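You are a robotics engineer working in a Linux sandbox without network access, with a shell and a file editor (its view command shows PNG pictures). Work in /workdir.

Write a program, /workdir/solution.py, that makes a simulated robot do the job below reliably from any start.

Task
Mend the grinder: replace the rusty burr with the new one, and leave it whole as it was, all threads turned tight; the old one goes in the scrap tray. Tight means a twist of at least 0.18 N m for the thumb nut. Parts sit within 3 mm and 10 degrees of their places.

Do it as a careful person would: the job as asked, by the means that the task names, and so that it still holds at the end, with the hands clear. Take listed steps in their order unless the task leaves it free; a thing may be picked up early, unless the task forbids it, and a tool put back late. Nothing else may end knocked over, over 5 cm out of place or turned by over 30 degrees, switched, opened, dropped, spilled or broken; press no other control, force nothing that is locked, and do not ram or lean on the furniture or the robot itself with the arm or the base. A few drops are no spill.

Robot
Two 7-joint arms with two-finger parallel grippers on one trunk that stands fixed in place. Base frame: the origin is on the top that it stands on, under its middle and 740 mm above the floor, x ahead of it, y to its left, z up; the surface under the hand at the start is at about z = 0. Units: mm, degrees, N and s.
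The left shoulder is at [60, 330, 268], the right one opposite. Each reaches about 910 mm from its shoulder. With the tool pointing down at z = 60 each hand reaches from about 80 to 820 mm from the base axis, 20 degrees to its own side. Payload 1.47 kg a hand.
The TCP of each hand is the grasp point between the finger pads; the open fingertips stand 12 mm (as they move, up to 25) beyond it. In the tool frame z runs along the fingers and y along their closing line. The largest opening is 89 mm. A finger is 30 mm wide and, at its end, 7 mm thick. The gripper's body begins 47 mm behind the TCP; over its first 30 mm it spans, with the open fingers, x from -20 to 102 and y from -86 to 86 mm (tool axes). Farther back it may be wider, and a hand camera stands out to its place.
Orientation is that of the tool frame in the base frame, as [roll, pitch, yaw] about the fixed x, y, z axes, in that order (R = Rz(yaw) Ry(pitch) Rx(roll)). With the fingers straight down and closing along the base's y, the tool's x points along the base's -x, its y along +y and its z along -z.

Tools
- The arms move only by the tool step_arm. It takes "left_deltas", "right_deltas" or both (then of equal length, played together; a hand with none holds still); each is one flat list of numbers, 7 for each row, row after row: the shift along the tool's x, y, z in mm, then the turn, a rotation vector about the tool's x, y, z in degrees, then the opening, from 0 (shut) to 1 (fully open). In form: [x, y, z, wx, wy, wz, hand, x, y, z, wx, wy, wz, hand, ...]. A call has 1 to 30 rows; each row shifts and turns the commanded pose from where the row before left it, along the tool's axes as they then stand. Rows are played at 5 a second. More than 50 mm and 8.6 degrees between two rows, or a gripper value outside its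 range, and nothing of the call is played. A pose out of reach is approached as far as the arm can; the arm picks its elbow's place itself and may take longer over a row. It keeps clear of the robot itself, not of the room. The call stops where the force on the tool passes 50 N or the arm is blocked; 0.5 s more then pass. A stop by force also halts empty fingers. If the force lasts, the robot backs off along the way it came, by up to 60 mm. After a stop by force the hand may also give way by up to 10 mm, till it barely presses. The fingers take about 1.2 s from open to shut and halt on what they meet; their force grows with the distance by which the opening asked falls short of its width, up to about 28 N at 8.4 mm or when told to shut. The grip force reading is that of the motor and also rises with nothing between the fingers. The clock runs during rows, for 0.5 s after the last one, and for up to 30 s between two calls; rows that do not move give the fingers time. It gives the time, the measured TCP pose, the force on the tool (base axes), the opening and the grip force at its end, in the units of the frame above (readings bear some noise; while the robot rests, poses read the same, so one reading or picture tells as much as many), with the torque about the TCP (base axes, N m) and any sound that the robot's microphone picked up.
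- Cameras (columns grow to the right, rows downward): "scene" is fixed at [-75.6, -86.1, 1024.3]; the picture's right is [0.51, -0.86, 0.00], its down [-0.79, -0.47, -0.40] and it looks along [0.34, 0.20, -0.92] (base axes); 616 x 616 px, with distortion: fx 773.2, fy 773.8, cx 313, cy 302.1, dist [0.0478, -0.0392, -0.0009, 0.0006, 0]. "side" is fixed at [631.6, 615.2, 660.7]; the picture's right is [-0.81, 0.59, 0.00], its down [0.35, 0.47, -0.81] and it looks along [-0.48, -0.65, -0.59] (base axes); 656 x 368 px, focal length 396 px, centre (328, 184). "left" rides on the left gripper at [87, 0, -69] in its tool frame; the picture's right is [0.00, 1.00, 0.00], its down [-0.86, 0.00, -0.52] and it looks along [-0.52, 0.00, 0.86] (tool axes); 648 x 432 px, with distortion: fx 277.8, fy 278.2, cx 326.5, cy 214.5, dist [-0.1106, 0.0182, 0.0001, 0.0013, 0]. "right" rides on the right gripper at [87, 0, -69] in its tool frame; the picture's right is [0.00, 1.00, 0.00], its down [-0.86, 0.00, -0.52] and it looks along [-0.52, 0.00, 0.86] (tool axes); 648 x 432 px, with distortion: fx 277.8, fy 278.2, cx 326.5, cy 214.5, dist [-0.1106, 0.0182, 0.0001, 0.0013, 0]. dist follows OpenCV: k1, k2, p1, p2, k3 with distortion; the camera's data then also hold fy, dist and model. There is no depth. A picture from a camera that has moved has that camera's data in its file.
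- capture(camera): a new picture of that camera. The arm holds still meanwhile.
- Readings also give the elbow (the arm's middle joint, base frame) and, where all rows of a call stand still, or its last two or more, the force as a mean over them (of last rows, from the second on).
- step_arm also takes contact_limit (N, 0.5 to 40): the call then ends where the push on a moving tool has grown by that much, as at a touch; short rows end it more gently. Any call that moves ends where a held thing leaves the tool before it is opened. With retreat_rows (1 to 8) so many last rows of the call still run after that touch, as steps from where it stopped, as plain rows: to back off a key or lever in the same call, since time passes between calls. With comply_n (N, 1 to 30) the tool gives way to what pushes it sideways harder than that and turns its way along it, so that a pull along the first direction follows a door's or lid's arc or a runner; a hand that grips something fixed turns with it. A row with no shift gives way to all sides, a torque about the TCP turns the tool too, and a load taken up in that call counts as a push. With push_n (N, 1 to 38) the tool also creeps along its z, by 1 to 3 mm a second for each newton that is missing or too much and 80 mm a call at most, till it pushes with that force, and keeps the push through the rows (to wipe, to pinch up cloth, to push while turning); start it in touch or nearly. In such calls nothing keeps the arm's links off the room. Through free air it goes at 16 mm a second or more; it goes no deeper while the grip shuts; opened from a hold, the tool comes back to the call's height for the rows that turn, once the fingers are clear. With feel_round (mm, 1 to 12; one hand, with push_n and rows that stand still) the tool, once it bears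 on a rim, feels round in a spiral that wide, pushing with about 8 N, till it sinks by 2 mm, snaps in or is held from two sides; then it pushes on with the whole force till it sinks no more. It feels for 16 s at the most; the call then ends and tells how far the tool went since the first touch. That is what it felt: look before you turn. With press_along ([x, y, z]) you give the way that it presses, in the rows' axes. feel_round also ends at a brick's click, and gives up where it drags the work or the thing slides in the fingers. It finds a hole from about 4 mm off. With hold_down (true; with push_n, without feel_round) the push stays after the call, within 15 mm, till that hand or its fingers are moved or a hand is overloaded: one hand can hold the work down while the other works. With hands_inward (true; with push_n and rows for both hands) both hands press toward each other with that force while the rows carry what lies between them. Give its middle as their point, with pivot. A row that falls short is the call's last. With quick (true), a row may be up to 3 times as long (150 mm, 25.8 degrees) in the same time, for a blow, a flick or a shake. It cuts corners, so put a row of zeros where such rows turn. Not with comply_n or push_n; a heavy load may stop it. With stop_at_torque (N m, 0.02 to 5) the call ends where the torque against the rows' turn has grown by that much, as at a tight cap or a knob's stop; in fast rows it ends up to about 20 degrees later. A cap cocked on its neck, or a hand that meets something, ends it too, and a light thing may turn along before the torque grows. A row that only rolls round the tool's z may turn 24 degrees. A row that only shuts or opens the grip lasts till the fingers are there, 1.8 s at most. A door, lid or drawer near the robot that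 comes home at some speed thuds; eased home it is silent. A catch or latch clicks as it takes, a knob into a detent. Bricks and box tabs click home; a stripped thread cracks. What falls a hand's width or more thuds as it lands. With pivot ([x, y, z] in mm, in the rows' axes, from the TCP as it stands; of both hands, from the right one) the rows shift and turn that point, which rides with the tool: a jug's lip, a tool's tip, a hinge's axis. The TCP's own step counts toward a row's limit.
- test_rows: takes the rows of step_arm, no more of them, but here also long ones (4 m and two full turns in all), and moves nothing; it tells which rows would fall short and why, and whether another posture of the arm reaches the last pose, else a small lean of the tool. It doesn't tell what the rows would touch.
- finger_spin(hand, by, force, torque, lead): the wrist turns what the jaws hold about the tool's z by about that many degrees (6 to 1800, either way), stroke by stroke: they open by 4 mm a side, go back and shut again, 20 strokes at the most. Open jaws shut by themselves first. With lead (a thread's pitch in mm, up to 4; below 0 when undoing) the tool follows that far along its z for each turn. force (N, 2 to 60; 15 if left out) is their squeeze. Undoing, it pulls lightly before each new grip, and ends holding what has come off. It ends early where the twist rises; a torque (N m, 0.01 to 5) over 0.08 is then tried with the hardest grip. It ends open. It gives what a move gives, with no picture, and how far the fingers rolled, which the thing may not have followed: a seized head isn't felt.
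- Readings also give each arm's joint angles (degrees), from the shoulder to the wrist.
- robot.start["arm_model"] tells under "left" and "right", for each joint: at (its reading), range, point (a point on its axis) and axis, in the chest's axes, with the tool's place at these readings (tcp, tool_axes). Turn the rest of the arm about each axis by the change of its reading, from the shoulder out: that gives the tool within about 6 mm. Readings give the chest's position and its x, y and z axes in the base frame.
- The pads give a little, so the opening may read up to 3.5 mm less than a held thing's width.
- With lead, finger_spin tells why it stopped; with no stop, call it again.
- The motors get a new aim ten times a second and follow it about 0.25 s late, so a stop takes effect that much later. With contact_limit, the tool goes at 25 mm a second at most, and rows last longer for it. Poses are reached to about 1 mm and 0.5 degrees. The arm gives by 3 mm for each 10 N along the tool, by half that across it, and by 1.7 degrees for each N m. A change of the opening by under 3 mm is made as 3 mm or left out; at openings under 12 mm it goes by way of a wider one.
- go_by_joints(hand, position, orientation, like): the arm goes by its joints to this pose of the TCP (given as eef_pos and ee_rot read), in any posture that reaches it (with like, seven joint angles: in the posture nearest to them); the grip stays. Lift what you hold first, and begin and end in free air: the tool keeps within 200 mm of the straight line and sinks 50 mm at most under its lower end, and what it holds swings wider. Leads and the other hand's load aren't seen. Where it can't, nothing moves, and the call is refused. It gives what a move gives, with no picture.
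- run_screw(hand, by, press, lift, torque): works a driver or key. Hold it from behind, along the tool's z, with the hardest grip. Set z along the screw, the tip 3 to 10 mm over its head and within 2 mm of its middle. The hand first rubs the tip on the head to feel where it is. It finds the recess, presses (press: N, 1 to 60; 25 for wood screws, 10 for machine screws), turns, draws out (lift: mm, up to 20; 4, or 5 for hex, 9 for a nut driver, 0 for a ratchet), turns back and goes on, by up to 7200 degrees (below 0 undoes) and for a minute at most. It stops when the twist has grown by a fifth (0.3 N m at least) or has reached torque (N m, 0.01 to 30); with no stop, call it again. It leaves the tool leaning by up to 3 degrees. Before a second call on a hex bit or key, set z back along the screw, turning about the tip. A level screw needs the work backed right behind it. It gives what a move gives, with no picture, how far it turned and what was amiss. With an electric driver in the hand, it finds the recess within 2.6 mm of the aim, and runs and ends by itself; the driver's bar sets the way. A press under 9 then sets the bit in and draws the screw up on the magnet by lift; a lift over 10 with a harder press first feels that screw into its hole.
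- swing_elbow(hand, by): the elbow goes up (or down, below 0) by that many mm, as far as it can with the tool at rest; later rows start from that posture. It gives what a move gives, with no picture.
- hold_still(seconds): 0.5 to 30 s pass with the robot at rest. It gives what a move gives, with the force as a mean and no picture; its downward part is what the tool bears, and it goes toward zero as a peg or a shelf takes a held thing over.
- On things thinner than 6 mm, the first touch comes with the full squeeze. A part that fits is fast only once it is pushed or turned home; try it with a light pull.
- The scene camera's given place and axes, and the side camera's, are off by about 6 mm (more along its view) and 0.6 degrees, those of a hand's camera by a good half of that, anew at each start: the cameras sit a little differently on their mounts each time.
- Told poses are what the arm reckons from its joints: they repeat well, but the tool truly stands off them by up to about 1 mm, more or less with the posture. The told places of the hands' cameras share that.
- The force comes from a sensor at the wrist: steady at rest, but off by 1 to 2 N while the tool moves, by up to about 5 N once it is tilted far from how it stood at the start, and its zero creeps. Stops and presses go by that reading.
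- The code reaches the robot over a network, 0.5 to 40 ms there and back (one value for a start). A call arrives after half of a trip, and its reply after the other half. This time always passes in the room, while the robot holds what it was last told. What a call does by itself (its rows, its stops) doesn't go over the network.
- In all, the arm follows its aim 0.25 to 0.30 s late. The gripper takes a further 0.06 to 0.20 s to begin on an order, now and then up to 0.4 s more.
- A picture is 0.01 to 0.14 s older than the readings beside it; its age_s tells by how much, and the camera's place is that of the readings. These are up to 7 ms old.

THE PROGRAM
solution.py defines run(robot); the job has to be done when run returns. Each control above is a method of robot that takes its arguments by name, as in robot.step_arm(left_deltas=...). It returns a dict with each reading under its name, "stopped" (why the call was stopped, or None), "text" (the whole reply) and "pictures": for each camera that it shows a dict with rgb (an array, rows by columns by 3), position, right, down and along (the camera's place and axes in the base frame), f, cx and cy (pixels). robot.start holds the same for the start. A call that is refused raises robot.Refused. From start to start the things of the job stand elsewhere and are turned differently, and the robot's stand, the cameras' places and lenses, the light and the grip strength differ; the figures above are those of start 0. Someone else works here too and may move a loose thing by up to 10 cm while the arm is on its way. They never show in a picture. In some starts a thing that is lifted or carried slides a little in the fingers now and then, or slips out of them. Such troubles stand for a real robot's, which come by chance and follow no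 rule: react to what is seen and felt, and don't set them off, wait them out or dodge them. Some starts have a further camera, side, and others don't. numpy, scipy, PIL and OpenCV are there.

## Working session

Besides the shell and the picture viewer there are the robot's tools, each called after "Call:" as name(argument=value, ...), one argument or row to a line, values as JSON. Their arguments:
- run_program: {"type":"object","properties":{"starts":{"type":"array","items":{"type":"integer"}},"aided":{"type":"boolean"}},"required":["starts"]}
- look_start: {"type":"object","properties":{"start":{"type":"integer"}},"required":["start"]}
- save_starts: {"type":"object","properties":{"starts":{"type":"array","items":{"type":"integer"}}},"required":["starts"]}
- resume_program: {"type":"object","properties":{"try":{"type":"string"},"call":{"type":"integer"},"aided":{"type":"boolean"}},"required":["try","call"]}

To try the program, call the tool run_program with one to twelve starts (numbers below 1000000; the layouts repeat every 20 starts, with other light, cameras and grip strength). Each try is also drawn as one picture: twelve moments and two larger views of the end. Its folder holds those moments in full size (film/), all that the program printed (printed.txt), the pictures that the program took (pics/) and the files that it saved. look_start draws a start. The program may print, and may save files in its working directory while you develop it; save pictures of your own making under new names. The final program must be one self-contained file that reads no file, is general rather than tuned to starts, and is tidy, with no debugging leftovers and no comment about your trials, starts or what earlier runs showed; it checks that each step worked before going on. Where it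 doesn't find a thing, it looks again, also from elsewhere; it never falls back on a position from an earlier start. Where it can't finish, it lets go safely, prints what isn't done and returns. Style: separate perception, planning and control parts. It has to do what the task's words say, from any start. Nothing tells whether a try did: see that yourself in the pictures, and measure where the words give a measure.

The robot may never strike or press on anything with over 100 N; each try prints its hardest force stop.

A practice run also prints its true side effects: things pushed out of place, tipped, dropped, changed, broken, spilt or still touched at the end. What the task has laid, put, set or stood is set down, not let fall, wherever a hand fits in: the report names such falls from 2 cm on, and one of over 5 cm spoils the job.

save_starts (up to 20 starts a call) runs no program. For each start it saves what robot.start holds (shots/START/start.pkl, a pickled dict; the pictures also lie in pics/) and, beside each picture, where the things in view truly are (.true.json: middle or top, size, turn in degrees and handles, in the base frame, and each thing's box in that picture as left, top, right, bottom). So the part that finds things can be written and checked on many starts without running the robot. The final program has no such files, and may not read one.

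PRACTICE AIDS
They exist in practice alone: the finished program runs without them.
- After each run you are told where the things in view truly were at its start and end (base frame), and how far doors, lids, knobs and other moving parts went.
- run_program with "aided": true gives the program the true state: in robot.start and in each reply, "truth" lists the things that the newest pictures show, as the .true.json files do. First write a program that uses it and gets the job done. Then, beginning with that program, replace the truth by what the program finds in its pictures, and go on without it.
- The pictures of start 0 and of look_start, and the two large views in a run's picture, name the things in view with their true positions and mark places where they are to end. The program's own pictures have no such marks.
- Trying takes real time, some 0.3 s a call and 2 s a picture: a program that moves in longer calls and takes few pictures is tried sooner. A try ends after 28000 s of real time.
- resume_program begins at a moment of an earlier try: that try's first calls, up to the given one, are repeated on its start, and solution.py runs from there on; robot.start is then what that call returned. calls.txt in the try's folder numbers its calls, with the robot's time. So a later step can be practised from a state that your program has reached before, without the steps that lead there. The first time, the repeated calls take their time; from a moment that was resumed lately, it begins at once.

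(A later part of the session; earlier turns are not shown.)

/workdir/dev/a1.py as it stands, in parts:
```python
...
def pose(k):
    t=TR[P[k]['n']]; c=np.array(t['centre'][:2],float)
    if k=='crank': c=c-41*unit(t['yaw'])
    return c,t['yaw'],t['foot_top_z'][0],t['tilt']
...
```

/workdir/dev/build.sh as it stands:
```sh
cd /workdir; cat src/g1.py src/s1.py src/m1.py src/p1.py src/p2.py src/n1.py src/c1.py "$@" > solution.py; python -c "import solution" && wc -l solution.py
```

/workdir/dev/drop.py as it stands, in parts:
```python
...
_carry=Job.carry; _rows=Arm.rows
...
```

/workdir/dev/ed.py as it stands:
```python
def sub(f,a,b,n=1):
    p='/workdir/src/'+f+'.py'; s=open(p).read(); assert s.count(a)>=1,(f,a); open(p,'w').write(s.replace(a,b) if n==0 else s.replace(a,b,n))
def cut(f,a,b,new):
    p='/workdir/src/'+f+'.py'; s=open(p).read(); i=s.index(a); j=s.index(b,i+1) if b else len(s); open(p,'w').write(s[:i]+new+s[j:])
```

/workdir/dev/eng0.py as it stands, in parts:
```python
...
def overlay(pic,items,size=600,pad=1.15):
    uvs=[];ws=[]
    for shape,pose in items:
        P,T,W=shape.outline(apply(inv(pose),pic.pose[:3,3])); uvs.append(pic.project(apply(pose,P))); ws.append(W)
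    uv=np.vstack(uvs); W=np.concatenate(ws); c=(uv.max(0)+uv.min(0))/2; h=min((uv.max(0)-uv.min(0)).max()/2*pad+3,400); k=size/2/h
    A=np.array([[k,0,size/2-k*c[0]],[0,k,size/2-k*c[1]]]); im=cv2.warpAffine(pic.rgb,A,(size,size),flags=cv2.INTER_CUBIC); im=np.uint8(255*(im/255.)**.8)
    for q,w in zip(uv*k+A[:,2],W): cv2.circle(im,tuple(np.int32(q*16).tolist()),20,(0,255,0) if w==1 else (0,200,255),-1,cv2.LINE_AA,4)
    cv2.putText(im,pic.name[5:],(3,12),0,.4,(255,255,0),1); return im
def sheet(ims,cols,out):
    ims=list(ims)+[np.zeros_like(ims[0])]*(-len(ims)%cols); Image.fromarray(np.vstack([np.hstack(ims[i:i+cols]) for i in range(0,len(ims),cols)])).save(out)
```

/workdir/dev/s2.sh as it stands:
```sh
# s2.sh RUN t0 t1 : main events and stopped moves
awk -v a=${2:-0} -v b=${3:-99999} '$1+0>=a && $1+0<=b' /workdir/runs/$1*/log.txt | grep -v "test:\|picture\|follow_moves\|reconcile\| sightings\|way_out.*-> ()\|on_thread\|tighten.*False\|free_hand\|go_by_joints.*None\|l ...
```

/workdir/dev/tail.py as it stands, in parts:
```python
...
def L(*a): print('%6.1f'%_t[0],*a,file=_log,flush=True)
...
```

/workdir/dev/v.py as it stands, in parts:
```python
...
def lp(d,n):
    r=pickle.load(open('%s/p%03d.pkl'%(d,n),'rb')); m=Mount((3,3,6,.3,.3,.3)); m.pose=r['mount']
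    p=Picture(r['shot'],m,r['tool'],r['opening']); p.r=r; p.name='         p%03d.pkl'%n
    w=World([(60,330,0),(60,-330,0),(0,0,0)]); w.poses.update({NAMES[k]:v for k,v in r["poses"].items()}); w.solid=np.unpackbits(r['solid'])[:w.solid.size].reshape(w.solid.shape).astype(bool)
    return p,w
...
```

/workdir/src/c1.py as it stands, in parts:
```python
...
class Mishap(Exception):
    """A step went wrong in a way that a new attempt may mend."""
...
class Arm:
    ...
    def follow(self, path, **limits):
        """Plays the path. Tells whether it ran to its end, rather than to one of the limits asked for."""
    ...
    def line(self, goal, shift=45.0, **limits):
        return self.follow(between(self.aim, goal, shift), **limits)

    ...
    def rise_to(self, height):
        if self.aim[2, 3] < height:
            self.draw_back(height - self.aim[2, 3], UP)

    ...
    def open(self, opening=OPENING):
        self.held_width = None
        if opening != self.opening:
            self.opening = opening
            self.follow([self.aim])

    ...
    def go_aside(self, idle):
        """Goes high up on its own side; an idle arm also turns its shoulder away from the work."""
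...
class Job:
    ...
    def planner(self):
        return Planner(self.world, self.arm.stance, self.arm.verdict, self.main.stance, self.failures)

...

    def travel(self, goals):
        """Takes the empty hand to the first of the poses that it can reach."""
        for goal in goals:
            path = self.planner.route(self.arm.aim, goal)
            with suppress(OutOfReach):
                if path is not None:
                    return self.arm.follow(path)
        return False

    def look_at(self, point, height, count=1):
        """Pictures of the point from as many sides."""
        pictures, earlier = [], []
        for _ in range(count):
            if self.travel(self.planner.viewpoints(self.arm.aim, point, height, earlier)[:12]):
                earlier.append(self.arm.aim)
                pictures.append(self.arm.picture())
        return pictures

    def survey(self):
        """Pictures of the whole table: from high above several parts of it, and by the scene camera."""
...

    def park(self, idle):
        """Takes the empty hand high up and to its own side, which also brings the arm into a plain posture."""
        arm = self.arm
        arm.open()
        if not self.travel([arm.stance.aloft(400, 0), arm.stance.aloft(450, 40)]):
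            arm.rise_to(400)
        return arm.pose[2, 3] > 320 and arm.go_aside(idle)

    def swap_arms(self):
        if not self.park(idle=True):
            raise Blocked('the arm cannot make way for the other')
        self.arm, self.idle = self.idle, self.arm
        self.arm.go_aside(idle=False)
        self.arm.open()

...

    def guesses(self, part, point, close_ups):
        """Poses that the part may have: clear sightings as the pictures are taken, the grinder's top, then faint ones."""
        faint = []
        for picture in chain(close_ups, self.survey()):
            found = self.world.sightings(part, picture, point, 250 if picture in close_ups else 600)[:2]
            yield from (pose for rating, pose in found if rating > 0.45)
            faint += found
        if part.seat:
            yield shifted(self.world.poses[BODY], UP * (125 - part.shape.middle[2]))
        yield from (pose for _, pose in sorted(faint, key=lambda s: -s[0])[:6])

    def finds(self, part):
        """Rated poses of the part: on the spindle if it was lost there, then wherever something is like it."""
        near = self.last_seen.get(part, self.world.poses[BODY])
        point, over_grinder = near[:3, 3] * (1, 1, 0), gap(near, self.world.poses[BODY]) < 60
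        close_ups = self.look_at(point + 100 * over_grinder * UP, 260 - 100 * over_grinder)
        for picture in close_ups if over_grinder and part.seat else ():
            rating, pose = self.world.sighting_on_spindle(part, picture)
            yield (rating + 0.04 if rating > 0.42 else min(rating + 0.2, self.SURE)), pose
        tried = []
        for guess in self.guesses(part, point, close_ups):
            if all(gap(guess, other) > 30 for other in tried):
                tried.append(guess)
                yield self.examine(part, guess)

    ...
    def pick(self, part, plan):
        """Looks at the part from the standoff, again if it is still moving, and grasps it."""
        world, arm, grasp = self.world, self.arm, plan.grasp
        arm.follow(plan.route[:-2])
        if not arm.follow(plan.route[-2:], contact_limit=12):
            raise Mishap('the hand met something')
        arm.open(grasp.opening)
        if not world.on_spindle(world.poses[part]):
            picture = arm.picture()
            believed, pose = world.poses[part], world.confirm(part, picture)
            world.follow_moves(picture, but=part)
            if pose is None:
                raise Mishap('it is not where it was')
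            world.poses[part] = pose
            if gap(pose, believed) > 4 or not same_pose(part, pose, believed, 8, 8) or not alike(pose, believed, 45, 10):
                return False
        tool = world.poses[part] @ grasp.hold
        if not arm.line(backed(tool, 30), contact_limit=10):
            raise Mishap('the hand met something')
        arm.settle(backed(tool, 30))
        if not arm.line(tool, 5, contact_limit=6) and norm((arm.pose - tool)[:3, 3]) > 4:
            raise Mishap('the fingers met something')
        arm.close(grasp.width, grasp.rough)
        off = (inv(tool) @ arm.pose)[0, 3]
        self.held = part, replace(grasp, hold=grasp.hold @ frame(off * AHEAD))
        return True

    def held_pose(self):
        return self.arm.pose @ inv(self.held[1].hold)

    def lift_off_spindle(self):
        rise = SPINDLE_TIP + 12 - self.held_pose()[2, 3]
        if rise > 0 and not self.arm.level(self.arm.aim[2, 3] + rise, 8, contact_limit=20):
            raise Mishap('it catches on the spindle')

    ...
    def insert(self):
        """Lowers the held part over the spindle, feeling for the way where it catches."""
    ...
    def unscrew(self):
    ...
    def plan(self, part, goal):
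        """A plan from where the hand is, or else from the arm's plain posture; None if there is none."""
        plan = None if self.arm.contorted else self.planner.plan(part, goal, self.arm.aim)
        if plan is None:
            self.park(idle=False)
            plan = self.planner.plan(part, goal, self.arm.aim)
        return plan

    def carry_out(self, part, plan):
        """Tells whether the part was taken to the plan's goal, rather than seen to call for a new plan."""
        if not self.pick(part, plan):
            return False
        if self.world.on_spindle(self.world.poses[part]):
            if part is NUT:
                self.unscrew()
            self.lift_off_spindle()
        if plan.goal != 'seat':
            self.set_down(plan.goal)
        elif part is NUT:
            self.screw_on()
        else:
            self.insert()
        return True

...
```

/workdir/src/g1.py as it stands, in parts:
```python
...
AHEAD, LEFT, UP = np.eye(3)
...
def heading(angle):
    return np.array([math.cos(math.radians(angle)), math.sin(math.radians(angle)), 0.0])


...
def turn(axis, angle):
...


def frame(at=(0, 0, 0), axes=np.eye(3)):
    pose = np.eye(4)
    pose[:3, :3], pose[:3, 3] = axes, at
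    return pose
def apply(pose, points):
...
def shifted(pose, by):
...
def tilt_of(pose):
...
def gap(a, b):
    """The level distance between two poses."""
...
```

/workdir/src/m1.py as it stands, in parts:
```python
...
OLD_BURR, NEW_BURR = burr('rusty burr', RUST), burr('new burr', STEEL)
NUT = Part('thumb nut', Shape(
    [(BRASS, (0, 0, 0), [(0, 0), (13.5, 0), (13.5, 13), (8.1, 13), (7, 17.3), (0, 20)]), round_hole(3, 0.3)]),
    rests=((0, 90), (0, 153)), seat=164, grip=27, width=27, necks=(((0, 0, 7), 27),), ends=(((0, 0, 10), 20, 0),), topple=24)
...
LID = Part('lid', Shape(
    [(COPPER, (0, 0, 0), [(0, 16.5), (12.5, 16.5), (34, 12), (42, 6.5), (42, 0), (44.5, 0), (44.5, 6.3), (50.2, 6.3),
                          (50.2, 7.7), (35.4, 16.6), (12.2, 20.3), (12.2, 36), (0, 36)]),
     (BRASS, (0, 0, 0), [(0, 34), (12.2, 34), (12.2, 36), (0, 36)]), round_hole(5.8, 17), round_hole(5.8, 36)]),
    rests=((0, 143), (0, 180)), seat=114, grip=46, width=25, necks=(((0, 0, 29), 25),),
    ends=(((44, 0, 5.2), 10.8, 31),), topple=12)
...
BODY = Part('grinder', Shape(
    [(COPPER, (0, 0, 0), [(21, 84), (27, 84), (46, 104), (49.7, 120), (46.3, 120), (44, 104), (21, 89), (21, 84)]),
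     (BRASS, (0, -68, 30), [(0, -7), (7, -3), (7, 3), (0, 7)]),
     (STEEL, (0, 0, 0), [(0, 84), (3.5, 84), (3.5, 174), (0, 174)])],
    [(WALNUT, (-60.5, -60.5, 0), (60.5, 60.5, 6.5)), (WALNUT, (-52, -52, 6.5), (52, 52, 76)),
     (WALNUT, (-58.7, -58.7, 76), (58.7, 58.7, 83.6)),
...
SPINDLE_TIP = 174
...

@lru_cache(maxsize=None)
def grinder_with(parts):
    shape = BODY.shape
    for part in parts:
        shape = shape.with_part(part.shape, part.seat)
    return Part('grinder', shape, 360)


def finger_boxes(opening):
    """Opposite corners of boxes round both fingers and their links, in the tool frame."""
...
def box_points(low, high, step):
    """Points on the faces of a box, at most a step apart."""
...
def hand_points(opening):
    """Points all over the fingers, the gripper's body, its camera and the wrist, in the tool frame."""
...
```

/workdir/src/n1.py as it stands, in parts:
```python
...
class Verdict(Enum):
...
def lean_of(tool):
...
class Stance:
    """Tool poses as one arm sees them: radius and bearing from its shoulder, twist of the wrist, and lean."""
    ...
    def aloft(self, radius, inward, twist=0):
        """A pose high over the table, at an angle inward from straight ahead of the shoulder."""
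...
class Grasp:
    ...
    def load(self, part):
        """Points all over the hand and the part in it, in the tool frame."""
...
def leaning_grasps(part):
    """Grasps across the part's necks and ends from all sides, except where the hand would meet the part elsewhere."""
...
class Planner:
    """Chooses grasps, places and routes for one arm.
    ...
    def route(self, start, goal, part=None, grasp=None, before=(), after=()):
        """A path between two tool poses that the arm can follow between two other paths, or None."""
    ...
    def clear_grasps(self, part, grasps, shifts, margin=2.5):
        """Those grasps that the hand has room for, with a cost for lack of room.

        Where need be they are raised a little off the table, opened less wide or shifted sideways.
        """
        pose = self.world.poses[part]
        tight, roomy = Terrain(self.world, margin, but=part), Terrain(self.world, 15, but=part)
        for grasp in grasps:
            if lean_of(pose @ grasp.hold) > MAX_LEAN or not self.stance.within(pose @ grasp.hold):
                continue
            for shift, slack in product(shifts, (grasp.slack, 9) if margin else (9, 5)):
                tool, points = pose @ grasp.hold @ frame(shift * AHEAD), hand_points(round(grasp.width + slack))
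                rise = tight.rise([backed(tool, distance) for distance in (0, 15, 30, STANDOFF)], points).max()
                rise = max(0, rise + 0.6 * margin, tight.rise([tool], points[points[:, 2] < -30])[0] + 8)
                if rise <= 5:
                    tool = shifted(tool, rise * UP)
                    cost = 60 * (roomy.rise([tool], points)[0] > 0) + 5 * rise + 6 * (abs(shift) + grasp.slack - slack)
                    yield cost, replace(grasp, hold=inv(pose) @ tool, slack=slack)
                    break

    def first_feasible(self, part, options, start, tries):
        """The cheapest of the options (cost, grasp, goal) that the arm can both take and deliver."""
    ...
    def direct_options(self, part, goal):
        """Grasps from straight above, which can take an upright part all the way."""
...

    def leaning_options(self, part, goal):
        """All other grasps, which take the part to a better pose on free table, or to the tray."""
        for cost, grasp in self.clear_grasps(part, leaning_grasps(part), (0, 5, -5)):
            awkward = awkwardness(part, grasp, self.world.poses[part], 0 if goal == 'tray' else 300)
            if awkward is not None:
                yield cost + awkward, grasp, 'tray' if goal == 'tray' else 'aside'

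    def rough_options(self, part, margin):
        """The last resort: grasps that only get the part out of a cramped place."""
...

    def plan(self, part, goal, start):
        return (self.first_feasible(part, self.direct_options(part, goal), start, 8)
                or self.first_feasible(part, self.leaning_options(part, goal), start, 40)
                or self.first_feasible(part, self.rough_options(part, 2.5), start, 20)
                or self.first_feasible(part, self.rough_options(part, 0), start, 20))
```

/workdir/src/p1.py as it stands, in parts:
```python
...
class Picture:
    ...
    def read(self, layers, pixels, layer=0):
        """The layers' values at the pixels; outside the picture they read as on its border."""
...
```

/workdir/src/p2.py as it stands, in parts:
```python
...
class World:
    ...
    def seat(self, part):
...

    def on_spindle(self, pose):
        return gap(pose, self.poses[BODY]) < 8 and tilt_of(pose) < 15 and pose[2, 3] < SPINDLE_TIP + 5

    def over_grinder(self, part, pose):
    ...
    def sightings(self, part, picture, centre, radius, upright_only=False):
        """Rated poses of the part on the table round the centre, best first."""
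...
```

```bash
cd /workdir; python - <<'E'
exec(open('/workdir/dev/ed.py').read())
open('/workdir/src/m1.py','a').write('''

@lru_cache(maxsize=None)
def swept_points(opening):
    """The hand's points and those that its fingers pass as they shut."""
    passed = [box_points(*box, 5) for width in range(0, opening, 16) for box in finger_boxes(width)[:4]]
    return np.vstack([hand_points(opening), *passed])
''')
sub('n1','''                tool, points = pose @ grasp.hold @ frame(shift * AHEAD), hand_points(round(grasp.width + slack))
''','''                tool = pose @ grasp.hold @ frame(shift * AHEAD)
                points = (swept_points if grasp.rough else hand_points)(round(grasp.width + slack))
''')
sub('n1','def leaning_options(self, part, goal):','def leaning_options(self, part, goal, margin):')
sub('n1','self.clear_grasps(part, leaning_grasps(part), (0, 5, -5)):','self.clear_grasps(part, leaning_grasps(part), (0, 5, -5, 10, -10)[:3 if margin else 5], margin):')
cut('n1','    def plan(self, part, goal, start):',None,'''    def plan(self, part, goal, start):
        """The first plan that works, by ever less handy grasps and in the end with no room to spare; or None."""
        tiers = [(self.direct_options(part, goal), 8)]
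        for margin in (2.5, 0):
            tiers += [(self.leaning_options(part, goal, margin), 40), (self.rough_options(part, margin), 20)]
        return next(filter(None, (self.first_feasible(part, options, start, tries) for options, tries in tiers)), None)
''')
cut('c1','    def travel(self, goals):','    def look_at(','''    def go_to(self, goals):
        """Takes the empty hand to the first of the poses that it can reach. Tells whether there is one."""
        for goal in goals:
            path = self.planner.route(self.arm.aim, goal)
            with suppress(OutOfReach):
                if path is not None:
                    return self.arm.follow(path)
        return False

    def park(self, idle=False):
        """Takes the empty hand high up and to its own side, which also brings the arm into a plain posture."""
        arm = self.arm
        arm.open()
        if not self.go_to([arm.stance.aloft(400, 0), arm.stance.aloft(450, 40)]):
            arm.rise_to(400)
        return arm.pose[2, 3] > 320 and arm.go_aside(idle)

    def travel(self, goals):
        """Goes to one of the poses, if need be by way of the arm's plain posture."""
        if not self.arm.contorted and self.go_to(goals):
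            return True
        self.park()
        return self.go_to(goals)

''')
cut('c1','''    def park(self, idle):
''','    def swap_arms(self):','')
sub('c1','self.park(idle=False)','self.park()',0)
cut('c1','    def guesses(self, part, point, close_ups):','    def finds(','''    def guesses(self, part, point, close_ups):
        """Poses that the part may have: clear sightings nearby, the grinder's top, clear ones anywhere, faint ones."""
        faint, top = [], shifted(self.world.poses[BODY], UP * (125 - part.shape.middle[2]))
        for pictures, radius, others in ((close_ups, 250, [top] if part.seat else []), (self.survey(), 600, [])):
            for picture in pictures:
                found = self.world.sightings(part, picture, point, radius)[:2]
                yield from (pose for rating, pose in found if rating > 0.45)
                faint += found
            yield from others
        yield from (pose for _, pose in sorted(faint, key=lambda s: -s[0])[:6])

''')
sub('c1','''and norm((arm.pose - tool)[:3, 3]) > 4:''','''and arm.pose[2, 3] > tool[2, 3] + 5:''')
sub('c1','''        off = (inv(tool) @ arm.pose)[0, 3]
        self.held = part, replace(grasp, hold=grasp.hold @ frame(off * AHEAD))
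''','''        off = (inv(tool) @ arm.pose)[:3, 3] * (1, 0, 1)  # the fingers centre the part between them
        self.held = part, replace(grasp, hold=grasp.hold @ frame(off))
''')
sub('c1','lift_off_spindle','lift_off_grinder',0)
sub('c1',"raise Mishap('it catches on the spindle')","raise Mishap('it catches in the grinder')")
cut('c1','''        if self.world.on_spindle(self.world.poses[part]):
            if part is NUT''',"        if plan.goal != 'seat':",'''        if part is NUT and self.world.on_spindle(self.world.poses[part]):
            self.unscrew()
        if self.world.over_grinder(part, self.world.poses[part]):
            self.lift_off_grinder()
''')
E
grep -n "def free_hand" -A18 src/c1.py; bash dev/build.sh dev/tail.py; cat > /tmp/a.py <<'E'
import sys; sys.path.insert(0,'/workdir/dev')
from v import *
d='/workdir/runs/037_start103'
p,w=lp(d,58); q=pickle.load(open('/tmp/q103.pkl','rb')); part=OLD_BURR
st=Stance((60,-330)); rng=np.random.default_rng(0); B=w.poses[BODY]
for k in range(12):
    w.poses[part]=shifted(B@frame(axes=turn(UP,30*k))@inv(B)@q,rng.normal(0,.8,3)); t=time.time()
    pl=Planner(w,st,lambda p:Verdict.FREE,st,[]).plan(part,'tray',st.aloft(400,0))
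    print(k,pl and (pl.goal,pl.grasp.width,pl.grasp.slack,round(lean_of(w.poses[part]@pl.grasp.hold)),apply(pl.grasp.hold,17.5*UP).round()),'%.1f'%(time.time()-t))
E
python /tmp/a.py
```

```text
605:    def free_hand(self):
606-        """Sets down what is still held, opens the fingers and draws them clear."""
607-        arm = self.arm
608-        if arm.held_width and not self.world.on_spindle(self.held_pose()):
609-            with suppress(Mishap):
610-                self.set_down('aside')
611-                return
612-        if arm.held_width:
613-            with suppress(Mishap):
614-                arm.level(FINGERTIP, 4, contact_limit=4)
615-        if self.held:
616-            self.forget(self.held[0], near=self.held_pose())
617-        self.held = None
618-        with suppress(Mishap):
619-            arm.open(min(FULL_OPENING, arm.opening or round(arm.width) + 12))
620-            arm.draw_back(STANDOFF)
621-            arm.open()
622-
623-    def bring(self, part, goal):
1967 solution.py
0 ('tray', 17.5, 5, 18, array([-3., -0., 40.])) 1.4
1 ('tray', 17.5, 5, 18, array([-4., -0., 40.])) 1.5
2 ('tray', 17.5, 5, 18, array([-3., -0., 40.])) 1.5
3 ('tray', 17.5, 5, 45, array([-11.,  -2.,  37.])) 1.5
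4 ('tray', 17.5, 9, 30, array([-7., -1., 36.])) 1.5
5 ('tray', 17.5, 5, 38, array([-9., -1., 37.])) 1.5
6 ('tray', 17.5, 5, 24, array([-6., -0., 40.])) 1.3
7 ('tray', 17.5, 9, 45, array([-11.,  -2.,  37.])) 1.5
8 ('tray', 17.5, 9, 38, array([-10.,  -1.,  37.])) 1.5
9 ('tray', 17.5, 5, 31, array([-3., -0., 40.])) 1.5
10 ('tray', 17.5, 5, 30, array([-7., -1., 40.])) 1.5
11 ('tray', 17.5, 5, 31, array([-5., -0., 40.])) 1.5
```

```bash
cd /workdir; python - <<'E'
exec(open('/workdir/dev/ed.py').read())
sub('c1','''        if arm.held_width and not self.world.on_spindle(self.held_pose()):
''','''        if arm.held_width and not self.world.in_hopper(self.held_pose()):
''')
sub('p2','''    def on_spindle(self, pose):
        return gap(pose, self.poses[BODY]) < 8 and tilt_of(pose) < 15 and pose[2, 3] < SPINDLE_TIP + 5
''','''    def in_hopper(self, pose):
        return gap(pose, self.poses[BODY]) < 50 and pose[2, 3] < SPINDLE_TIP + 5

    def on_spindle(self, pose):
        return self.in_hopper(pose) and gap(pose, self.poses[BODY]) < 8 and tilt_of(pose) < 15
''')
E
cat > dev/drop2.py <<'E'

# ======== dev only: let parts go over the grinder
_rng=[None]; _drops={}; _carry=Job.carry
def _carry2(self,goal):
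    part,grasp=self.held; arm=self.arm
    if _rng[0] is None: _rng[0]=np.random.default_rng(int(abs(self.robot.start['pictures']['scene']['position'][0])*10)+SEED)
    r=_rng[0]; hp=self.held_pose()
    if not _drops.get(part) and tilt_of(hp)<5 and (goal=='seat' or self.world.over_grinder(part,hp)) and r.random()<(PBURR if part.period==90 else POTHER):
        if goal=='seat': _carry(self,goal)
        _drops[part]=1; d=r.uniform(6,45 if part.period==90 else 70)*heading(r.uniform(0,360))
        arm.line(shifted(arm.aim,d)); arm.open(grasp.opening); self.robot.hold_still(seconds=1.0)
        L('DROPPED',part.name,goal,d.round()); raise Mishap('dropped on purpose')
    return _carry(self,goal)
Job.carry=_carry2
SEED,PBURR,POTHER=0,0.8,0.4
E
bash dev/build.sh dev/tail.py dev/drop2.py
```

```text
1985 solution.py
```

Call:
run_program(
  starts=[120,121,123,124,125,126,128,129],
  aided=true,
)

```text
start 120: the program ran to its end; ended at 1334 s after 966 calls; force stops 0; side effects: wm nut was dropped, not set down; wm lid was dropped, not set down; wm crank was dropped, not set down; picture: runs/040_start120/film.png
truly, at the start (base frame, mm): new burr middle [150.0, -14.0, 28.0], turned 39.0 degrees; hopper lid middle [270.0, 120.0, 132.0], turned -90.0 degrees; grinder crank middle [270.0, 79.0, 170.0], turned -90.0 degrees; thumb nut middle [270.0, 120.0, 174.0], turned -90.0 degrees; scrap tray top [251.0, -123.0, 4.0], turned 88.0 degrees; grinder leaflet middle [534.0, 61.0, 133.0], turned -101.0 degrees; grounds drawer middle [255.0, 120.0, 24.0], slid to 0.0 (shut 0.0, open 60.0)
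truly, at the end (base frame, mm): new burr middle [270.0, 120.0, 94.0], turned 0.0 degrees; hopper lid middle [271.0, 120.0, 132.0], turned 179.0 degrees; grinder crank middle [269.0, 80.0, 170.0], turned -92.0 degrees; thumb nut middle [270.0, 120.0, 174.0], turned 133.0 degrees; rusty burr middle [255.0, -123.0, 32.0], turned -92.0 degrees; scrap tray top [251.0, -123.0, 4.0], turned 88.0 degrees; scrap tray middle [251.0, -123.0, 14.0], turned 88.0 degrees; grounds drawer middle [255.0, 120.0, 24.0], slid to 0.0 (shut 0.0, open 60.0); grinder leaflet middle [534.0, 61.0, 133.0], turned -101.0 degrees
truly, parts that move: grounds drawer slides from 0 (shut) to 60 (open) mm: 0 at the start, 0 to 0 on the way, 0 at the end
lid: dropped on purpose
rusty burr: dropped on purpose
rusty burr: it is not where it was
rusty burr: the fingers closed to 6 mm instead of 17
rusty burr: it is not where it was
rusty burr: it is not to be seen
rusty burr: it is not where it was
lid: it did not stay where it was set down
crank: dropped on purpose
thumb nut: dropped on purpose
Done: the new burr is in, the thumb nut is tight and the rusty burr is in the scrap tray.
t 1334 real 1827 cpu 252 pics 147 tests 315

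start 121: the program ran to its end; ended at 1688 s after 1697 calls; force stops 0; side effects: none; picture: runs/040_start121/film.png
truly, at the start (base frame, mm): new burr middle [200.0, -36.0, 28.0], turned 90.0 degrees; hopper lid middle [170.0, 120.0, 132.0], turned -90.0 degrees; grinder crank middle [170.0, 79.0, 170.0], turned -90.0 degrees; thumb nut middle [170.0, 120.0, 174.0], turned -90.0 degrees; scrap tray top [220.0, -190.0, 4.0], turned -90.0 degrees; grinder leaflet middle [488.0, 35.0, 133.0], turned -100.0 degrees; scrap tray middle [220.0, -190.0, 14.0], turned -90.0 degrees; grounds drawer middle [155.0, 120.0, 24.0], slid to 0.0 (shut 0.0, open 60.0)
truly, at the end (base frame, mm): new burr middle [170.0, 120.0, 94.0], turned -90.0 degrees; hopper lid middle [192.0, 116.0, 143.0], turned -98.0 degrees; grinder crank middle [250.0, 63.0, 14.0], turned -89.0 degrees; thumb nut middle [331.0, 120.0, 10.0], turned 110.0 degrees; rusty burr middle [221.0, -199.0, 32.0], turned 113.0 degrees; scrap tray top [220.0, -190.0, 4.0], turned -90.0 degrees; grounds drawer middle [155.0, 120.0, 24.0], slid to 0.0 (shut 0.0, open 60.0); clay dish middle [560.0, 650.0, 19.0], turned -90.0 degrees
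truly, parts that move: grounds drawer slides from 0 (shut) to 60 (open) mm: 0 at the start, 0 to 0 on the way, 0 at the end
crank: dropped on purpose
rusty burr: dropped on purpose
new burr: dropped on purpose
new burr: it is not where it was
new burr: it did not stay where it was set down
lid: dropped on purpose
lid: it is not where it was
lid: it is not where it was
lid: it is not where it was
lid: it is not where it was
lid: it is not where it was
lid: it is not where it was
lid: it is not where it was
lid: it is not where it was
lid: it is not where it was
lid: it is not where it was
lid: it is not where it was
lid: it is not where it was
lid: it is not where it was
lid: it is not where it was
lid: it is not where it was
lid: it is not where it was
lid: it is not where it was
lid: it is not where it was
lid: it is not where it was
lid: it is not where it was
lid: it is not where it was
lid: it is not where it was
lid: it is not where it was
lid: it is not where it was
lid: it is not where it was
lid: it is not where it was
lid: it is not where it was
lid: it is not where it was
lid: it is not where it was
Stopped: the lid cannot be brought to its place. Not done: fit the lid; fit the crank; fit the thumb nut.
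t 1688 real 2730 cpu 536 pics 204 tests 963

start 123: the program ran to its end; ended at 965 s after 690 calls; force stops 0; side effects: none; picture: runs/040_start123/film.png
truly, at the start (base frame, mm): new burr middle [345.0, -3.0, 28.0], turned 38.0 degrees; hopper lid middle [270.0, 120.0, 132.0], turned -90.0 degrees; grinder crank middle [270.0, 79.0, 170.0], turned -90.0 degrees; thumb nut middle [270.0, 120.0, 174.0], turned -90.0 degrees; scrap tray top [209.0, -38.0, 4.0], turned 20.0 degrees; grinder leaflet middle [612.0, 162.0, 133.0], turned -87.0 degrees; grounds drawer middle [255.0, 120.0, 24.0], slid to 0.0 (shut 0.0, open 60.0)
truly, at the end (base frame, mm): new burr middle [270.0, 120.0, 94.0], turned 180.0 degrees; hopper lid middle [271.0, 120.0, 132.0], turned -158.0 degrees; grinder crank middle [269.0, 80.0, 170.0], turned -92.0 degrees; thumb nut middle [270.0, 120.0, 174.0], turned -48.0 degrees; rusty burr middle [197.0, -45.0, 32.0], turned -81.0 degrees; scrap tray top [208.0, -41.0, 4.0], turned 22.0 degrees; scrap tray middle [208.0, -41.0, 14.0], turned 22.0 degrees; grounds drawer middle [255.0, 120.0, 24.0], slid to 0.0 (shut 0.0, open 60.0)
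truly, parts that move: grounds drawer slides from 0 (shut) to 60 (open) mm: 0 at the start, 0 to 0 on the way, 0 at the end
crank: dropped on purpose
rusty burr: dropped on purpose
rusty burr: it is not where it was
new burr: dropped on purpose
new burr: it is not where it was
lid: dropped on purpose
lid: it did not stay where it was set down
crank: it did not stay where it was set down
Done: the new burr is in, the thumb nut is tight and the rusty burr is in the scrap tray.
t 965 real 1416 cpu 204 pics 83 tests 202

start 124: the program ran to its end; ended at 1650 s after 1208 calls; force stops 0; side effects: none; picture: runs/040_start124/film.png
truly, at the start (base frame, mm): new burr middle [387.0, 89.0, 28.0], turned -70.0 degrees; hopper lid middle [220.0, 170.0, 132.0], turned -90.0 degrees; grinder crank middle [220.0, 129.0, 170.0], turned -90.0 degrees; thumb nut middle [220.0, 170.0, 174.0], turned -90.0 degrees; scrap tray top [270.0, -140.0, 4.0], turned -90.0 degrees; grinder leaflet middle [570.0, 44.0, 133.0], turned -93.0 degrees; grounds drawer middle [205.0, 170.0, 24.0], slid to 0.0 (shut 0.0, open 60.0)
truly, at the end (base frame, mm): new burr middle [230.0, 159.0, 122.0], turned -119.0 degrees; hopper lid middle [422.0, -248.0, 18.0], turned -149.0 degrees; grinder crank middle [280.0, 10.0, 20.0], turned -179.0 degrees; thumb nut middle [461.0, 122.0, 10.0], turned 149.0 degrees; rusty burr middle [284.0, -140.0, 32.0], turned 170.0 degrees; scrap tray top [270.0, -140.0, 4.0], turned -90.0 degrees; scrap tray middle [270.0, -140.0, 14.0], turned -90.0 degrees; grounds drawer middle [205.0, 170.0, 24.0], slid to 0.0 (shut 0.0, open 60.0)
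truly, parts that move: grounds drawer slides from 0 (shut) to 60 (open) mm: 0 at the start, 0 to 0 on the way, 0 at the end
thumb nut: dropped on purpose
rusty burr: dropped on purpose
rusty burr: the fingers closed to 23 mm instead of 18
rusty burr: it is not where it was
rusty burr: it is not where it was
rusty burr: the fingers met something
rusty burr: it is not to be seen
rusty burr: it did not stay where it was set down
new burr: dropped on purpose
new burr: the fingers met something
new burr: it is not to be seen
new burr: it is not to be seen
new burr: it is not to be seen
Stopped: the new burr cannot be brought to its place. Not done: fit the new burr; fit the lid; fit the crank; fit the thumb nut.
t 1650 real 2425 cpu 575 pics 193 tests 610

start 125: the program ran to its end; ended at 549 s after 379 calls; force stops 0; side effects: wm burr old was dropped, not set down; picture: runs/040_start125/film.png
truly, at the start (base frame, mm): new burr middle [289.0, 107.0, 28.0], turned 135.0 degrees; hopper lid middle [220.0, 270.0, 132.0], turned -90.0 degrees; grinder crank middle [220.0, 229.0, 170.0], turned -90.0 degrees; thumb nut middle [220.0, 270.0, 174.0], turned -90.0 degrees; scrap tray top [270.0, -40.0, 4.0], turned -90.0 degrees; grinder leaflet middle [498.0, 150.0, 133.0], turned -96.0 degrees; scrap tray middle [270.0, -40.0, 14.0], turned -90.0 degrees
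truly, at the end (base frame, mm): new burr middle [289.0, 107.0, 28.0], turned 135.0 degrees; hopper lid middle [160.0, 110.0, 18.0], turned -60.0 degrees; grinder crank middle [371.0, 242.0, 12.0], turned -76.0 degrees; thumb nut middle [335.0, 152.0, 10.0], turned -5.0 degrees; rusty burr middle [218.0, 255.0, 108.0], turned -69.0 degrees; scrap tray top [270.0, -40.0, 4.0], turned -90.0 degrees
truly, parts that move: grounds drawer slides from 0 (shut) to 60 (open) mm: 0 at the start, 0 to 0 on the way, 0 at the end
crank: dropped on purpose
rusty burr: dropped on purpose
rusty burr: neither hand can get at it
rusty burr: neither hand can get at it
rusty burr: neither hand can get at it
rusty burr: neither hand can get at it
Stopped: the rusty burr cannot be brought to its place. Not done: put the rusty burr in the scrap tray; fit the new burr; fit the lid; fit the crank; fit the thumb nut.
t 550 real 798 cpu 123 pics 34 tests 127

start 126: the program ran to its end; ended at 682 s after 497 calls; force stops 0; side effects: none; picture: runs/040_start126/film.png
truly, at the start (base frame, mm): new burr middle [362.0, 110.0, 28.0], turned 128.0 degrees; hopper lid middle [270.0, 270.0, 132.0], turned -90.0 degrees; grinder crank middle [270.0, 229.0, 170.0], turned -90.0 degrees; thumb nut middle [270.0, 270.0, 174.0], turned -90.0 degrees; scrap tray top [320.0, -40.0, 4.0], turned -90.0 degrees; grounds drawer middle [255.0, 270.0, 24.0], slid to 0.0 (shut 0.0, open 60.0); grinder leaflet middle [580.0, 191.0, 133.0], turned -79.0 degrees
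truly, at the end (base frame, mm): new burr middle [269.0, 269.0, 94.0], turned -180.0 degrees; hopper lid middle [271.0, 270.0, 132.0], turned -91.0 degrees; grinder crank middle [270.0, 230.0, 170.0], turned -90.0 degrees; thumb nut middle [270.0, 270.0, 174.0], turned 19.0 degrees; rusty burr middle [319.0, -41.0, 32.0], turned -95.0 degrees; scrap tray top [320.0, -40.0, 4.0], turned -90.0 degrees; scrap tray middle [320.0, -40.0, 14.0], turned -90.0 degrees; grinder leaflet middle [580.0, 191.0, 133.0], turned -79.0 degrees; grounds drawer middle [255.0, 270.0, 24.0], slid to 0.0 (shut 0.0, open 60.0)
truly, parts that move: grounds drawer slides from 0 (shut) to 60 (open) mm: 0 at the start, 0 to 0 on the way, 0 at the end
thumb nut: dropped on purpose
rusty burr: dropped on purpose
lid: dropped on purpose
lid: it did not stay where it was set down
Done: the new burr is in, the thumb nut is tight and the rusty burr is in the scrap tray.
t 682 real 1018 cpu 91 pics 45 tests 152

start 128: the program ran to its end; ended at 563 s after 346 calls; force stops 0; side effects: wm burr old was dropped, not set down; picture: runs/040_start128/film.png
truly, at the start (base frame, mm): new burr middle [328.0, 22.0, 28.0], turned -88.0 degrees; hopper lid middle [220.0, 70.0, 132.0], turned -90.0 degrees; grinder crank middle [220.0, 29.0, 170.0], turned -90.0 degrees; thumb nut middle [220.0, 70.0, 174.0], turned -90.0 degrees; scrap tray top [270.0, -240.0, 4.0], turned -90.0 degrees; grinder leaflet middle [482.0, 28.0, 133.0], turned -93.0 degrees
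truly, at the end (base frame, mm): new burr middle [328.0, 22.0, 28.0], turned -88.0 degrees; hopper lid middle [280.0, -90.0, 18.0], turned -29.0 degrees; grinder crank middle [158.0, 230.0, 20.0], turned 180.0 degrees; thumb nut middle [374.0, -72.0, 14.0], turned 106.0 degrees; rusty burr middle [210.0, 82.0, 108.0], turned -21.0 degrees; scrap tray top [270.0, -240.0, 4.0], turned -90.0 degrees; porch pitcher middle [610.0, -462.0, 69.0], turned -90.0 degrees
truly, parts that move: grounds drawer slides from 0 (shut) to 60 (open) mm: 0 at the start, 0 to 0 on the way, 0 at the end
thumb nut: dropped on purpose
rusty burr: it slipped from the fingers
rusty burr: dropped on purpose
rusty burr: neither hand can get at it
rusty burr: neither hand can get at it
rusty burr: neither hand can get at it
Stopped: the rusty burr cannot be brought to its place. Not done: put the rusty burr in the scrap tray; fit the new burr; fit the lid; fit the crank; fit the thumb nut.
t 563 real 788 cpu 129 pics 44 tests 105

start 129: the program ran to its end; ended at 968 s after 912 calls; force stops 0; side effects: none; picture: runs/040_start129/film.png
truly, at the start (base frame, mm): new burr middle [382.0, 133.0, 28.0], turned 164.0 degrees; hopper lid middle [270.0, 120.0, 132.0], turned -90.0 degrees; grinder crank middle [270.0, 79.0, 170.0], turned -90.0 degrees; thumb nut middle [270.0, 120.0, 174.0], turned -90.0 degrees; scrap tray top [314.0, -73.0, 4.0], turned -26.0 degrees; grinder leaflet middle [569.0, 145.0, 133.0], turned -77.0 degrees; scrap tray middle [314.0, -73.0, 14.0], turned -26.0 degrees
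truly, at the end (base frame, mm): new burr middle [270.0, 119.0, 94.0], turned -180.0 degrees; hopper lid middle [270.0, 120.0, 132.0], turned 167.0 degrees; grinder crank middle [269.0, 80.0, 170.0], turned -91.0 degrees; thumb nut middle [270.0, 120.0, 174.0], turned -167.0 degrees; rusty burr middle [317.0, -77.0, 32.0], turned -118.0 degrees; scrap tray top [312.0, -78.0, 4.0], turned -28.0 degrees; scrap tray middle [312.0, -78.0, 14.0], turned -28.0 degrees; grounds drawer middle [255.0, 120.0, 24.0], slid to 0.0 (shut 0.0, open 60.0); grinder leaflet middle [569.0, 145.0, 133.0], turned -77.0 degrees
truly, parts that move: grounds drawer slides from 0 (shut) to 60 (open) mm: 0 at the start, 0 to 0 on the way, 0 at the end
thumb nut: dropped on purpose
lid: dropped on purpose
rusty burr: dropped on purpose
new burr: dropped on purpose
new burr: neither hand can get at it
new burr: it is not where it was
crank: dropped on purpose
Done: the new burr is in, the thumb nut is tight and the rusty burr is in the scrap tray.
t 968 real 1569 cpu 222 pics 81 tests 450
```

```bash
cd /workdir; F='park\|swap_arms\|HEARD\|carry .* -> '; W=140 C=1 bash dev/s2.sh 040_start121 690 830 | grep -v "$F" | grep "lid\|DROP" | head -14; echo; W=140 bash dev/s2.sh 040_start125 230 400 | grep -v "$F" | grep "burr" | head -10; echo;  W=140 bash dev/s2.sh 040_start128 230 420 | grep -v "$F" | grep "burr" | tail -8; echo; W=140 bash dev/s2.sh 040_start124 230 1300 | grep -v "$F" | grep "burr" | grep -v "examine.*-> (0.[012]" | head -60
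```

```text
 713 plan lid seat [171 120 249 y90 t180] -> Plan(seat hold[0 0 46 y-0 l0] w25+17 n16)
 721 confirm lid pic59 [370 -257 0 y-180 t0] -> [373 -258 0 y-180 t0] 0.69 true-seen [-0 0 -0] yaw -180 tilt 0
 728 pick lid Plan(seat hold[0 0 46 y-0 l0] w25+17 n16) -> True
 736 DROPPED lid seat [16. -2. 0.]
 739 sighting_on_spindle lid pic60 -> (0.28 [171 118 113 y-90 t1])
 747 examine lid [170 119 106 y-90 t0] -> (0.62 [174 118 140 y-10 t83])
 747 plan lid seat [170 119 268 y-74 t180] -> Plan(aside hold[-63 0 -3 y-90 l121] w11+17 n22)
 765 confirm lid pic64 [174 118 140 y-10 t83] -> None 0.31 
 765 pick lid Plan(aside hold[-63 0 -3 y-90 l121] w11+17 n22) RAISED Mishap('it is not where it was')
 771 sighting_on_spindle lid pic65 -> (0.25 [172 120 110 y-90 t3])
 782 examine lid [170 119 106 y-90 t0] -> (0.53 [174 118 142 y-13 t83])
 782 plan lid seat [170 119 268 y176 t180] -> Plan(aside hold[-61 0 -3 y-90 l121] w11+17 n15)
 799 confirm lid pic69 [174 118 142 y-13 t83] -> None 0.31 
 799 pick lid Plan(aside hold[-61 0 -3 y-90 l121] w11+17 n15) RAISED Mishap('it is not where it was')

 252 plan rusty burr tray [159 110 91 y-15 t180] -> Plan(tray hold[0 0 68 y-90 l0] w17+17 n9)
 263 pick rusty burr Plan(tray hold[0 0 68 y-90 l0] w17+17 n9) -> True
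 272 DROPPED rusty burr tray [30. 8. 0.]
 276 sighting_on_spindle rusty burr pic15 -> (0.29 [218 271 71 y-88 t1])
 286 examine rusty burr [219 270 96 y-90 t0] -> (0.58 [244 259 111 y3 t97])
 286 plan rusty burr tray [219 270 231 y-135 t180] -> None
 308 plan rusty burr tray [370 -560 400 y-37 t180] -> None
 332 plan rusty burr aside [303 238 250 y29 t180] -> None
 339 plan rusty burr aside [370 560 400 y37 t180] -> None
 357 sighting_on_spindle rusty burr pic23 -> (0.24 [219 270 71 y-90 t0])

 327 examine rusty burr [219 70 96 y-90 t0] -> (0.56 [195 58 111 y-128 t96])
 327 plan rusty burr tray [219 70 231 y-167 t180] -> None
 347 plan rusty burr tray [370 -560 400 y-37 t180] -> None
 373 plan rusty burr aside [219 70 250 y-8 t180] -> None
 382 plan rusty burr aside [370 560 400 y37 t180] -> None
 398 sighting_on_spindle rusty burr pic33 -> (0.36 [219 71 77 y-90 t1])
 409 examine rusty burr [219 70 96 y-90 t0] -> (0.54 [194 58 110 y-119 t95])
 409 plan rusty burr tray [219 70 231 y168 t180] -> None

 256 plan rusty burr tray [420 -250 91 y-60 t180] -> Plan(tray hold[0 0 68 y-90 l0] w17+17 n17)
 272 pick rusty burr Plan(tray hold[0 0 68 y-90 l0] w17+17 n17) -> True
 281 DROPPED rusty burr tray [-18. -4. 0.]
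 284 sighting_on_spindle rusty burr pic20 -> (0.19 [222 169 77 y-90 t2])
 293 examine rusty burr [220 169 96 y-90 t0] -> (0.52 [198 169 99 y41 t25])
 293 plan rusty burr tray [220 169 231 y-163 t180] -> Plan(tray hold[0 0 62 y-135 l0] w18+17 n16)
 322 pick rusty burr Plan(tray hold[0 0 62 y-135 l0] w18+17 n16) RAISED Mishap('the fingers closed to 23 mm instead of 18')
 328 sighting_on_spindle rusty burr pic25 -> (0.35 [221 168 92 y-88 t2])
 336 examine rusty burr [220 169 96 y-90 t0] -> (0.50 [198 169 98 y26 t24])
 336 plan rusty burr tray [220 169 231 y-78 t180] -> Plan(tray hold[-1 4 49 y105 l16] w18+17 n8)
 352 confirm rusty burr pic29 [198 169 98 y26 t24] -> None 0.22 
 352 pick rusty burr Plan(tray hold[-1 4 49 y105 l16] w18+17 n8) RAISED Mishap('it is not where it was')
 357 sighting_on_spindle rusty burr pic30 -> (0.17 [220 170 119 y-91 t1])
 365 examine rusty burr [220 169 96 y-90 t0] -> (0.42 [191 167 100 y38 t33])
 410 examine rusty burr [381 -241 16 y-107 t98] -> (0 [381 -241 16 y-107 t98])
 423 examine rusty burr [422 -184 16 y41 t98] -> (0 [422 -184 16 y41 t98])
 423 plan rusty burr tray [401 -202 119 y-80 t180] -> Plan(tray hold[-7 10 49 y120 l24] w18+17 n17)
 441 confirm rusty burr pic46 [191 167 100 y38 t33] -> None 0.33 
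 441 pick rusty burr Plan(tray hold[-7 10 49 y120 l24] w18+17 n17) RAISED Mishap('it is not where it was')
 446 sighting_on_spindle rusty burr pic47 -> (0.17 [219 169 65 y-90 t1])
 456 examine rusty burr [220 169 96 y-90 t0] -> (0.42 [191 168 100 y36 t32])
 527 examine rusty burr [418 -298 16 y-153 t98] -> (0 [418 -298 16 y-153 t98])
 527 plan rusty burr tray [442 -286 119 y-93 t180] -> Plan(tray hold[0 0 68 y-0 l0] w17+17 n28)
 549 pick rusty burr Plan(tray hold[0 0 68 y-0 l0] w17+17 n28) RAISED Mishap('the fingers met something')
 553 sighting_on_spindle rusty burr pic63 -> (0.37 [221 169 67 y-89 t0])
 560 examine rusty burr [220 169 96 y-90 t0] -> (0.45 [200 168 99 y55 t31])
 631 examine rusty burr [160 315 0 y36 t0] -> (0 [160 315 0 y36 t0])
 652 examine rusty burr [112 371 16 y165 t98] -> (0 [112 371 16 y165 t98])
 666 examine rusty burr [377 -238 16 y-108 t99] -> (0 [377 -238 16 y-108 t99])
 679 examine rusty burr [418 -211 17 y4 t100] -> (0 [418 -211 17 y4 t100])
 679 find rusty burr RAISED Lost('it is not to be seen')
 688 sighting_on_spindle rusty burr pic82 -> (0.22 [220 169 71 y-90 t2])
 697 examine rusty burr [220 169 96 y-90 t0] -> (0.55 [200 168 97 y63 t32])
 697 plan rusty burr tray [220 169 231 y172 t180] -> Plan(tray hold[-10 -2 58 y-165 l40] w18+17 n15)
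 719 pick rusty burr Plan(tray hold[-10 -2 58 y-165 l40] w18+17 n15) -> True
 736 confirm rusty burr pic88 [271 -137 4 y-30 t0] -> None 0.17 
 758 examine rusty burr [284 -139 4 y78 t0] -> (0.79 [284 -140 4 y-10 t0])
 758 plan new burr seat [284 -139 138 y165 t180] -> Plan(seat hold[0 0 68 y180 l0] w17+17 n9)
 774 pick new burr Plan(seat hold[0 0 68 y180 l0] w17+17 n9) -> True
 780 DROPPED new burr seat [ 35. -20. 0.]
 784 sighting_on_spindle new burr pic94 -> (0.15 [222 171 77 y-90 t3])
 966 plan new burr seat [231 -134 119 y99 t180] -> Plan(seat hold[0 0 68 y90 l0] w17+17 n14)
 988 pick new burr Plan(seat hold[0 0 68 y90 l0] w17+17 n14) RAISED Mishap('the fingers met something')
 992 sighting_on_spindle new burr pic119 -> (0.17 [221 169 102 y-91 t2])
1013 examine new burr [220 169 96 y-90 t0] -> (0.32 [246 154 101 y162 t29])
1186 examine new burr [108 340 14 y-171 t94] -> (0 [108 340 14 y-171 t94])
1203 find new burr RAISED Lost('it is not to be seen')
1219 sighting_on_spindle new burr pic144 -> (0.17 [221 168 103 y-89 t2])
1230 examine new burr [220 169 96 y-90 t0] -> (0.32 [245 154 102 y164 t29])
```

```bash
cd /workdir; cat > /tmp/a.py <<'E'
import sys; sys.path.insert(0,'/workdir/dev')
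from v import *
ims=[]
def fr(at,yaw,tilt): return None
for r,ns,name in (('121',(62,63,64),'hopper lid'),('124',(21,22,29),'rusty burr'),('124',(120,121,122),'new burr'),('125',(16,17,18),'rusty burr')):
    for n in ns:
        p,w=lp('/workdir/runs/040_start'+r,n); ims.append(overlay(p,[(BODY.shape,w.poses[BODY])] if 0 else [(LID.shape,w.seat(LID))],330,1.5,r)); 
    print(r,p.r['truth'][name])
sheet(ims[:6],6,'/tmp/v.png'); sheet(ims,6,'/tmp/v.png')
E
python /tmp/a.py
```

```text
121 {'name': 'hopper lid', 'centre': [192.0, 116.0, 143.0], 'size': [100.0, 100.0, 36.0], 'yaw': -98.0, 'tilt': 84, 'foot_top_z': [83.0, 204.0]}
124 {'name': 'rusty burr', 'centre': [206.0, 177.0, 123.0], 'size': [33.0, 33.0, 56.0], 'yaw': -94.0, 'tilt': 24, 'foot_top_z': [88.0, 158.0]}
124 {'name': 'new burr', 'centre': [230.0, 159.0, 122.0], 'size': [33.0, 33.0, 56.0], 'yaw': -119.0, 'tilt': 22, 'foot_top_z': [88.0, 157.0]}
125 {'name': 'rusty burr', 'centre': [218.0, 255.0, 108.0], 'size': [33.0, 33.0, 56.0], 'yaw': -69.0, 'tilt': 96, 'foot_top_z': [84.0, 132.0]}
```

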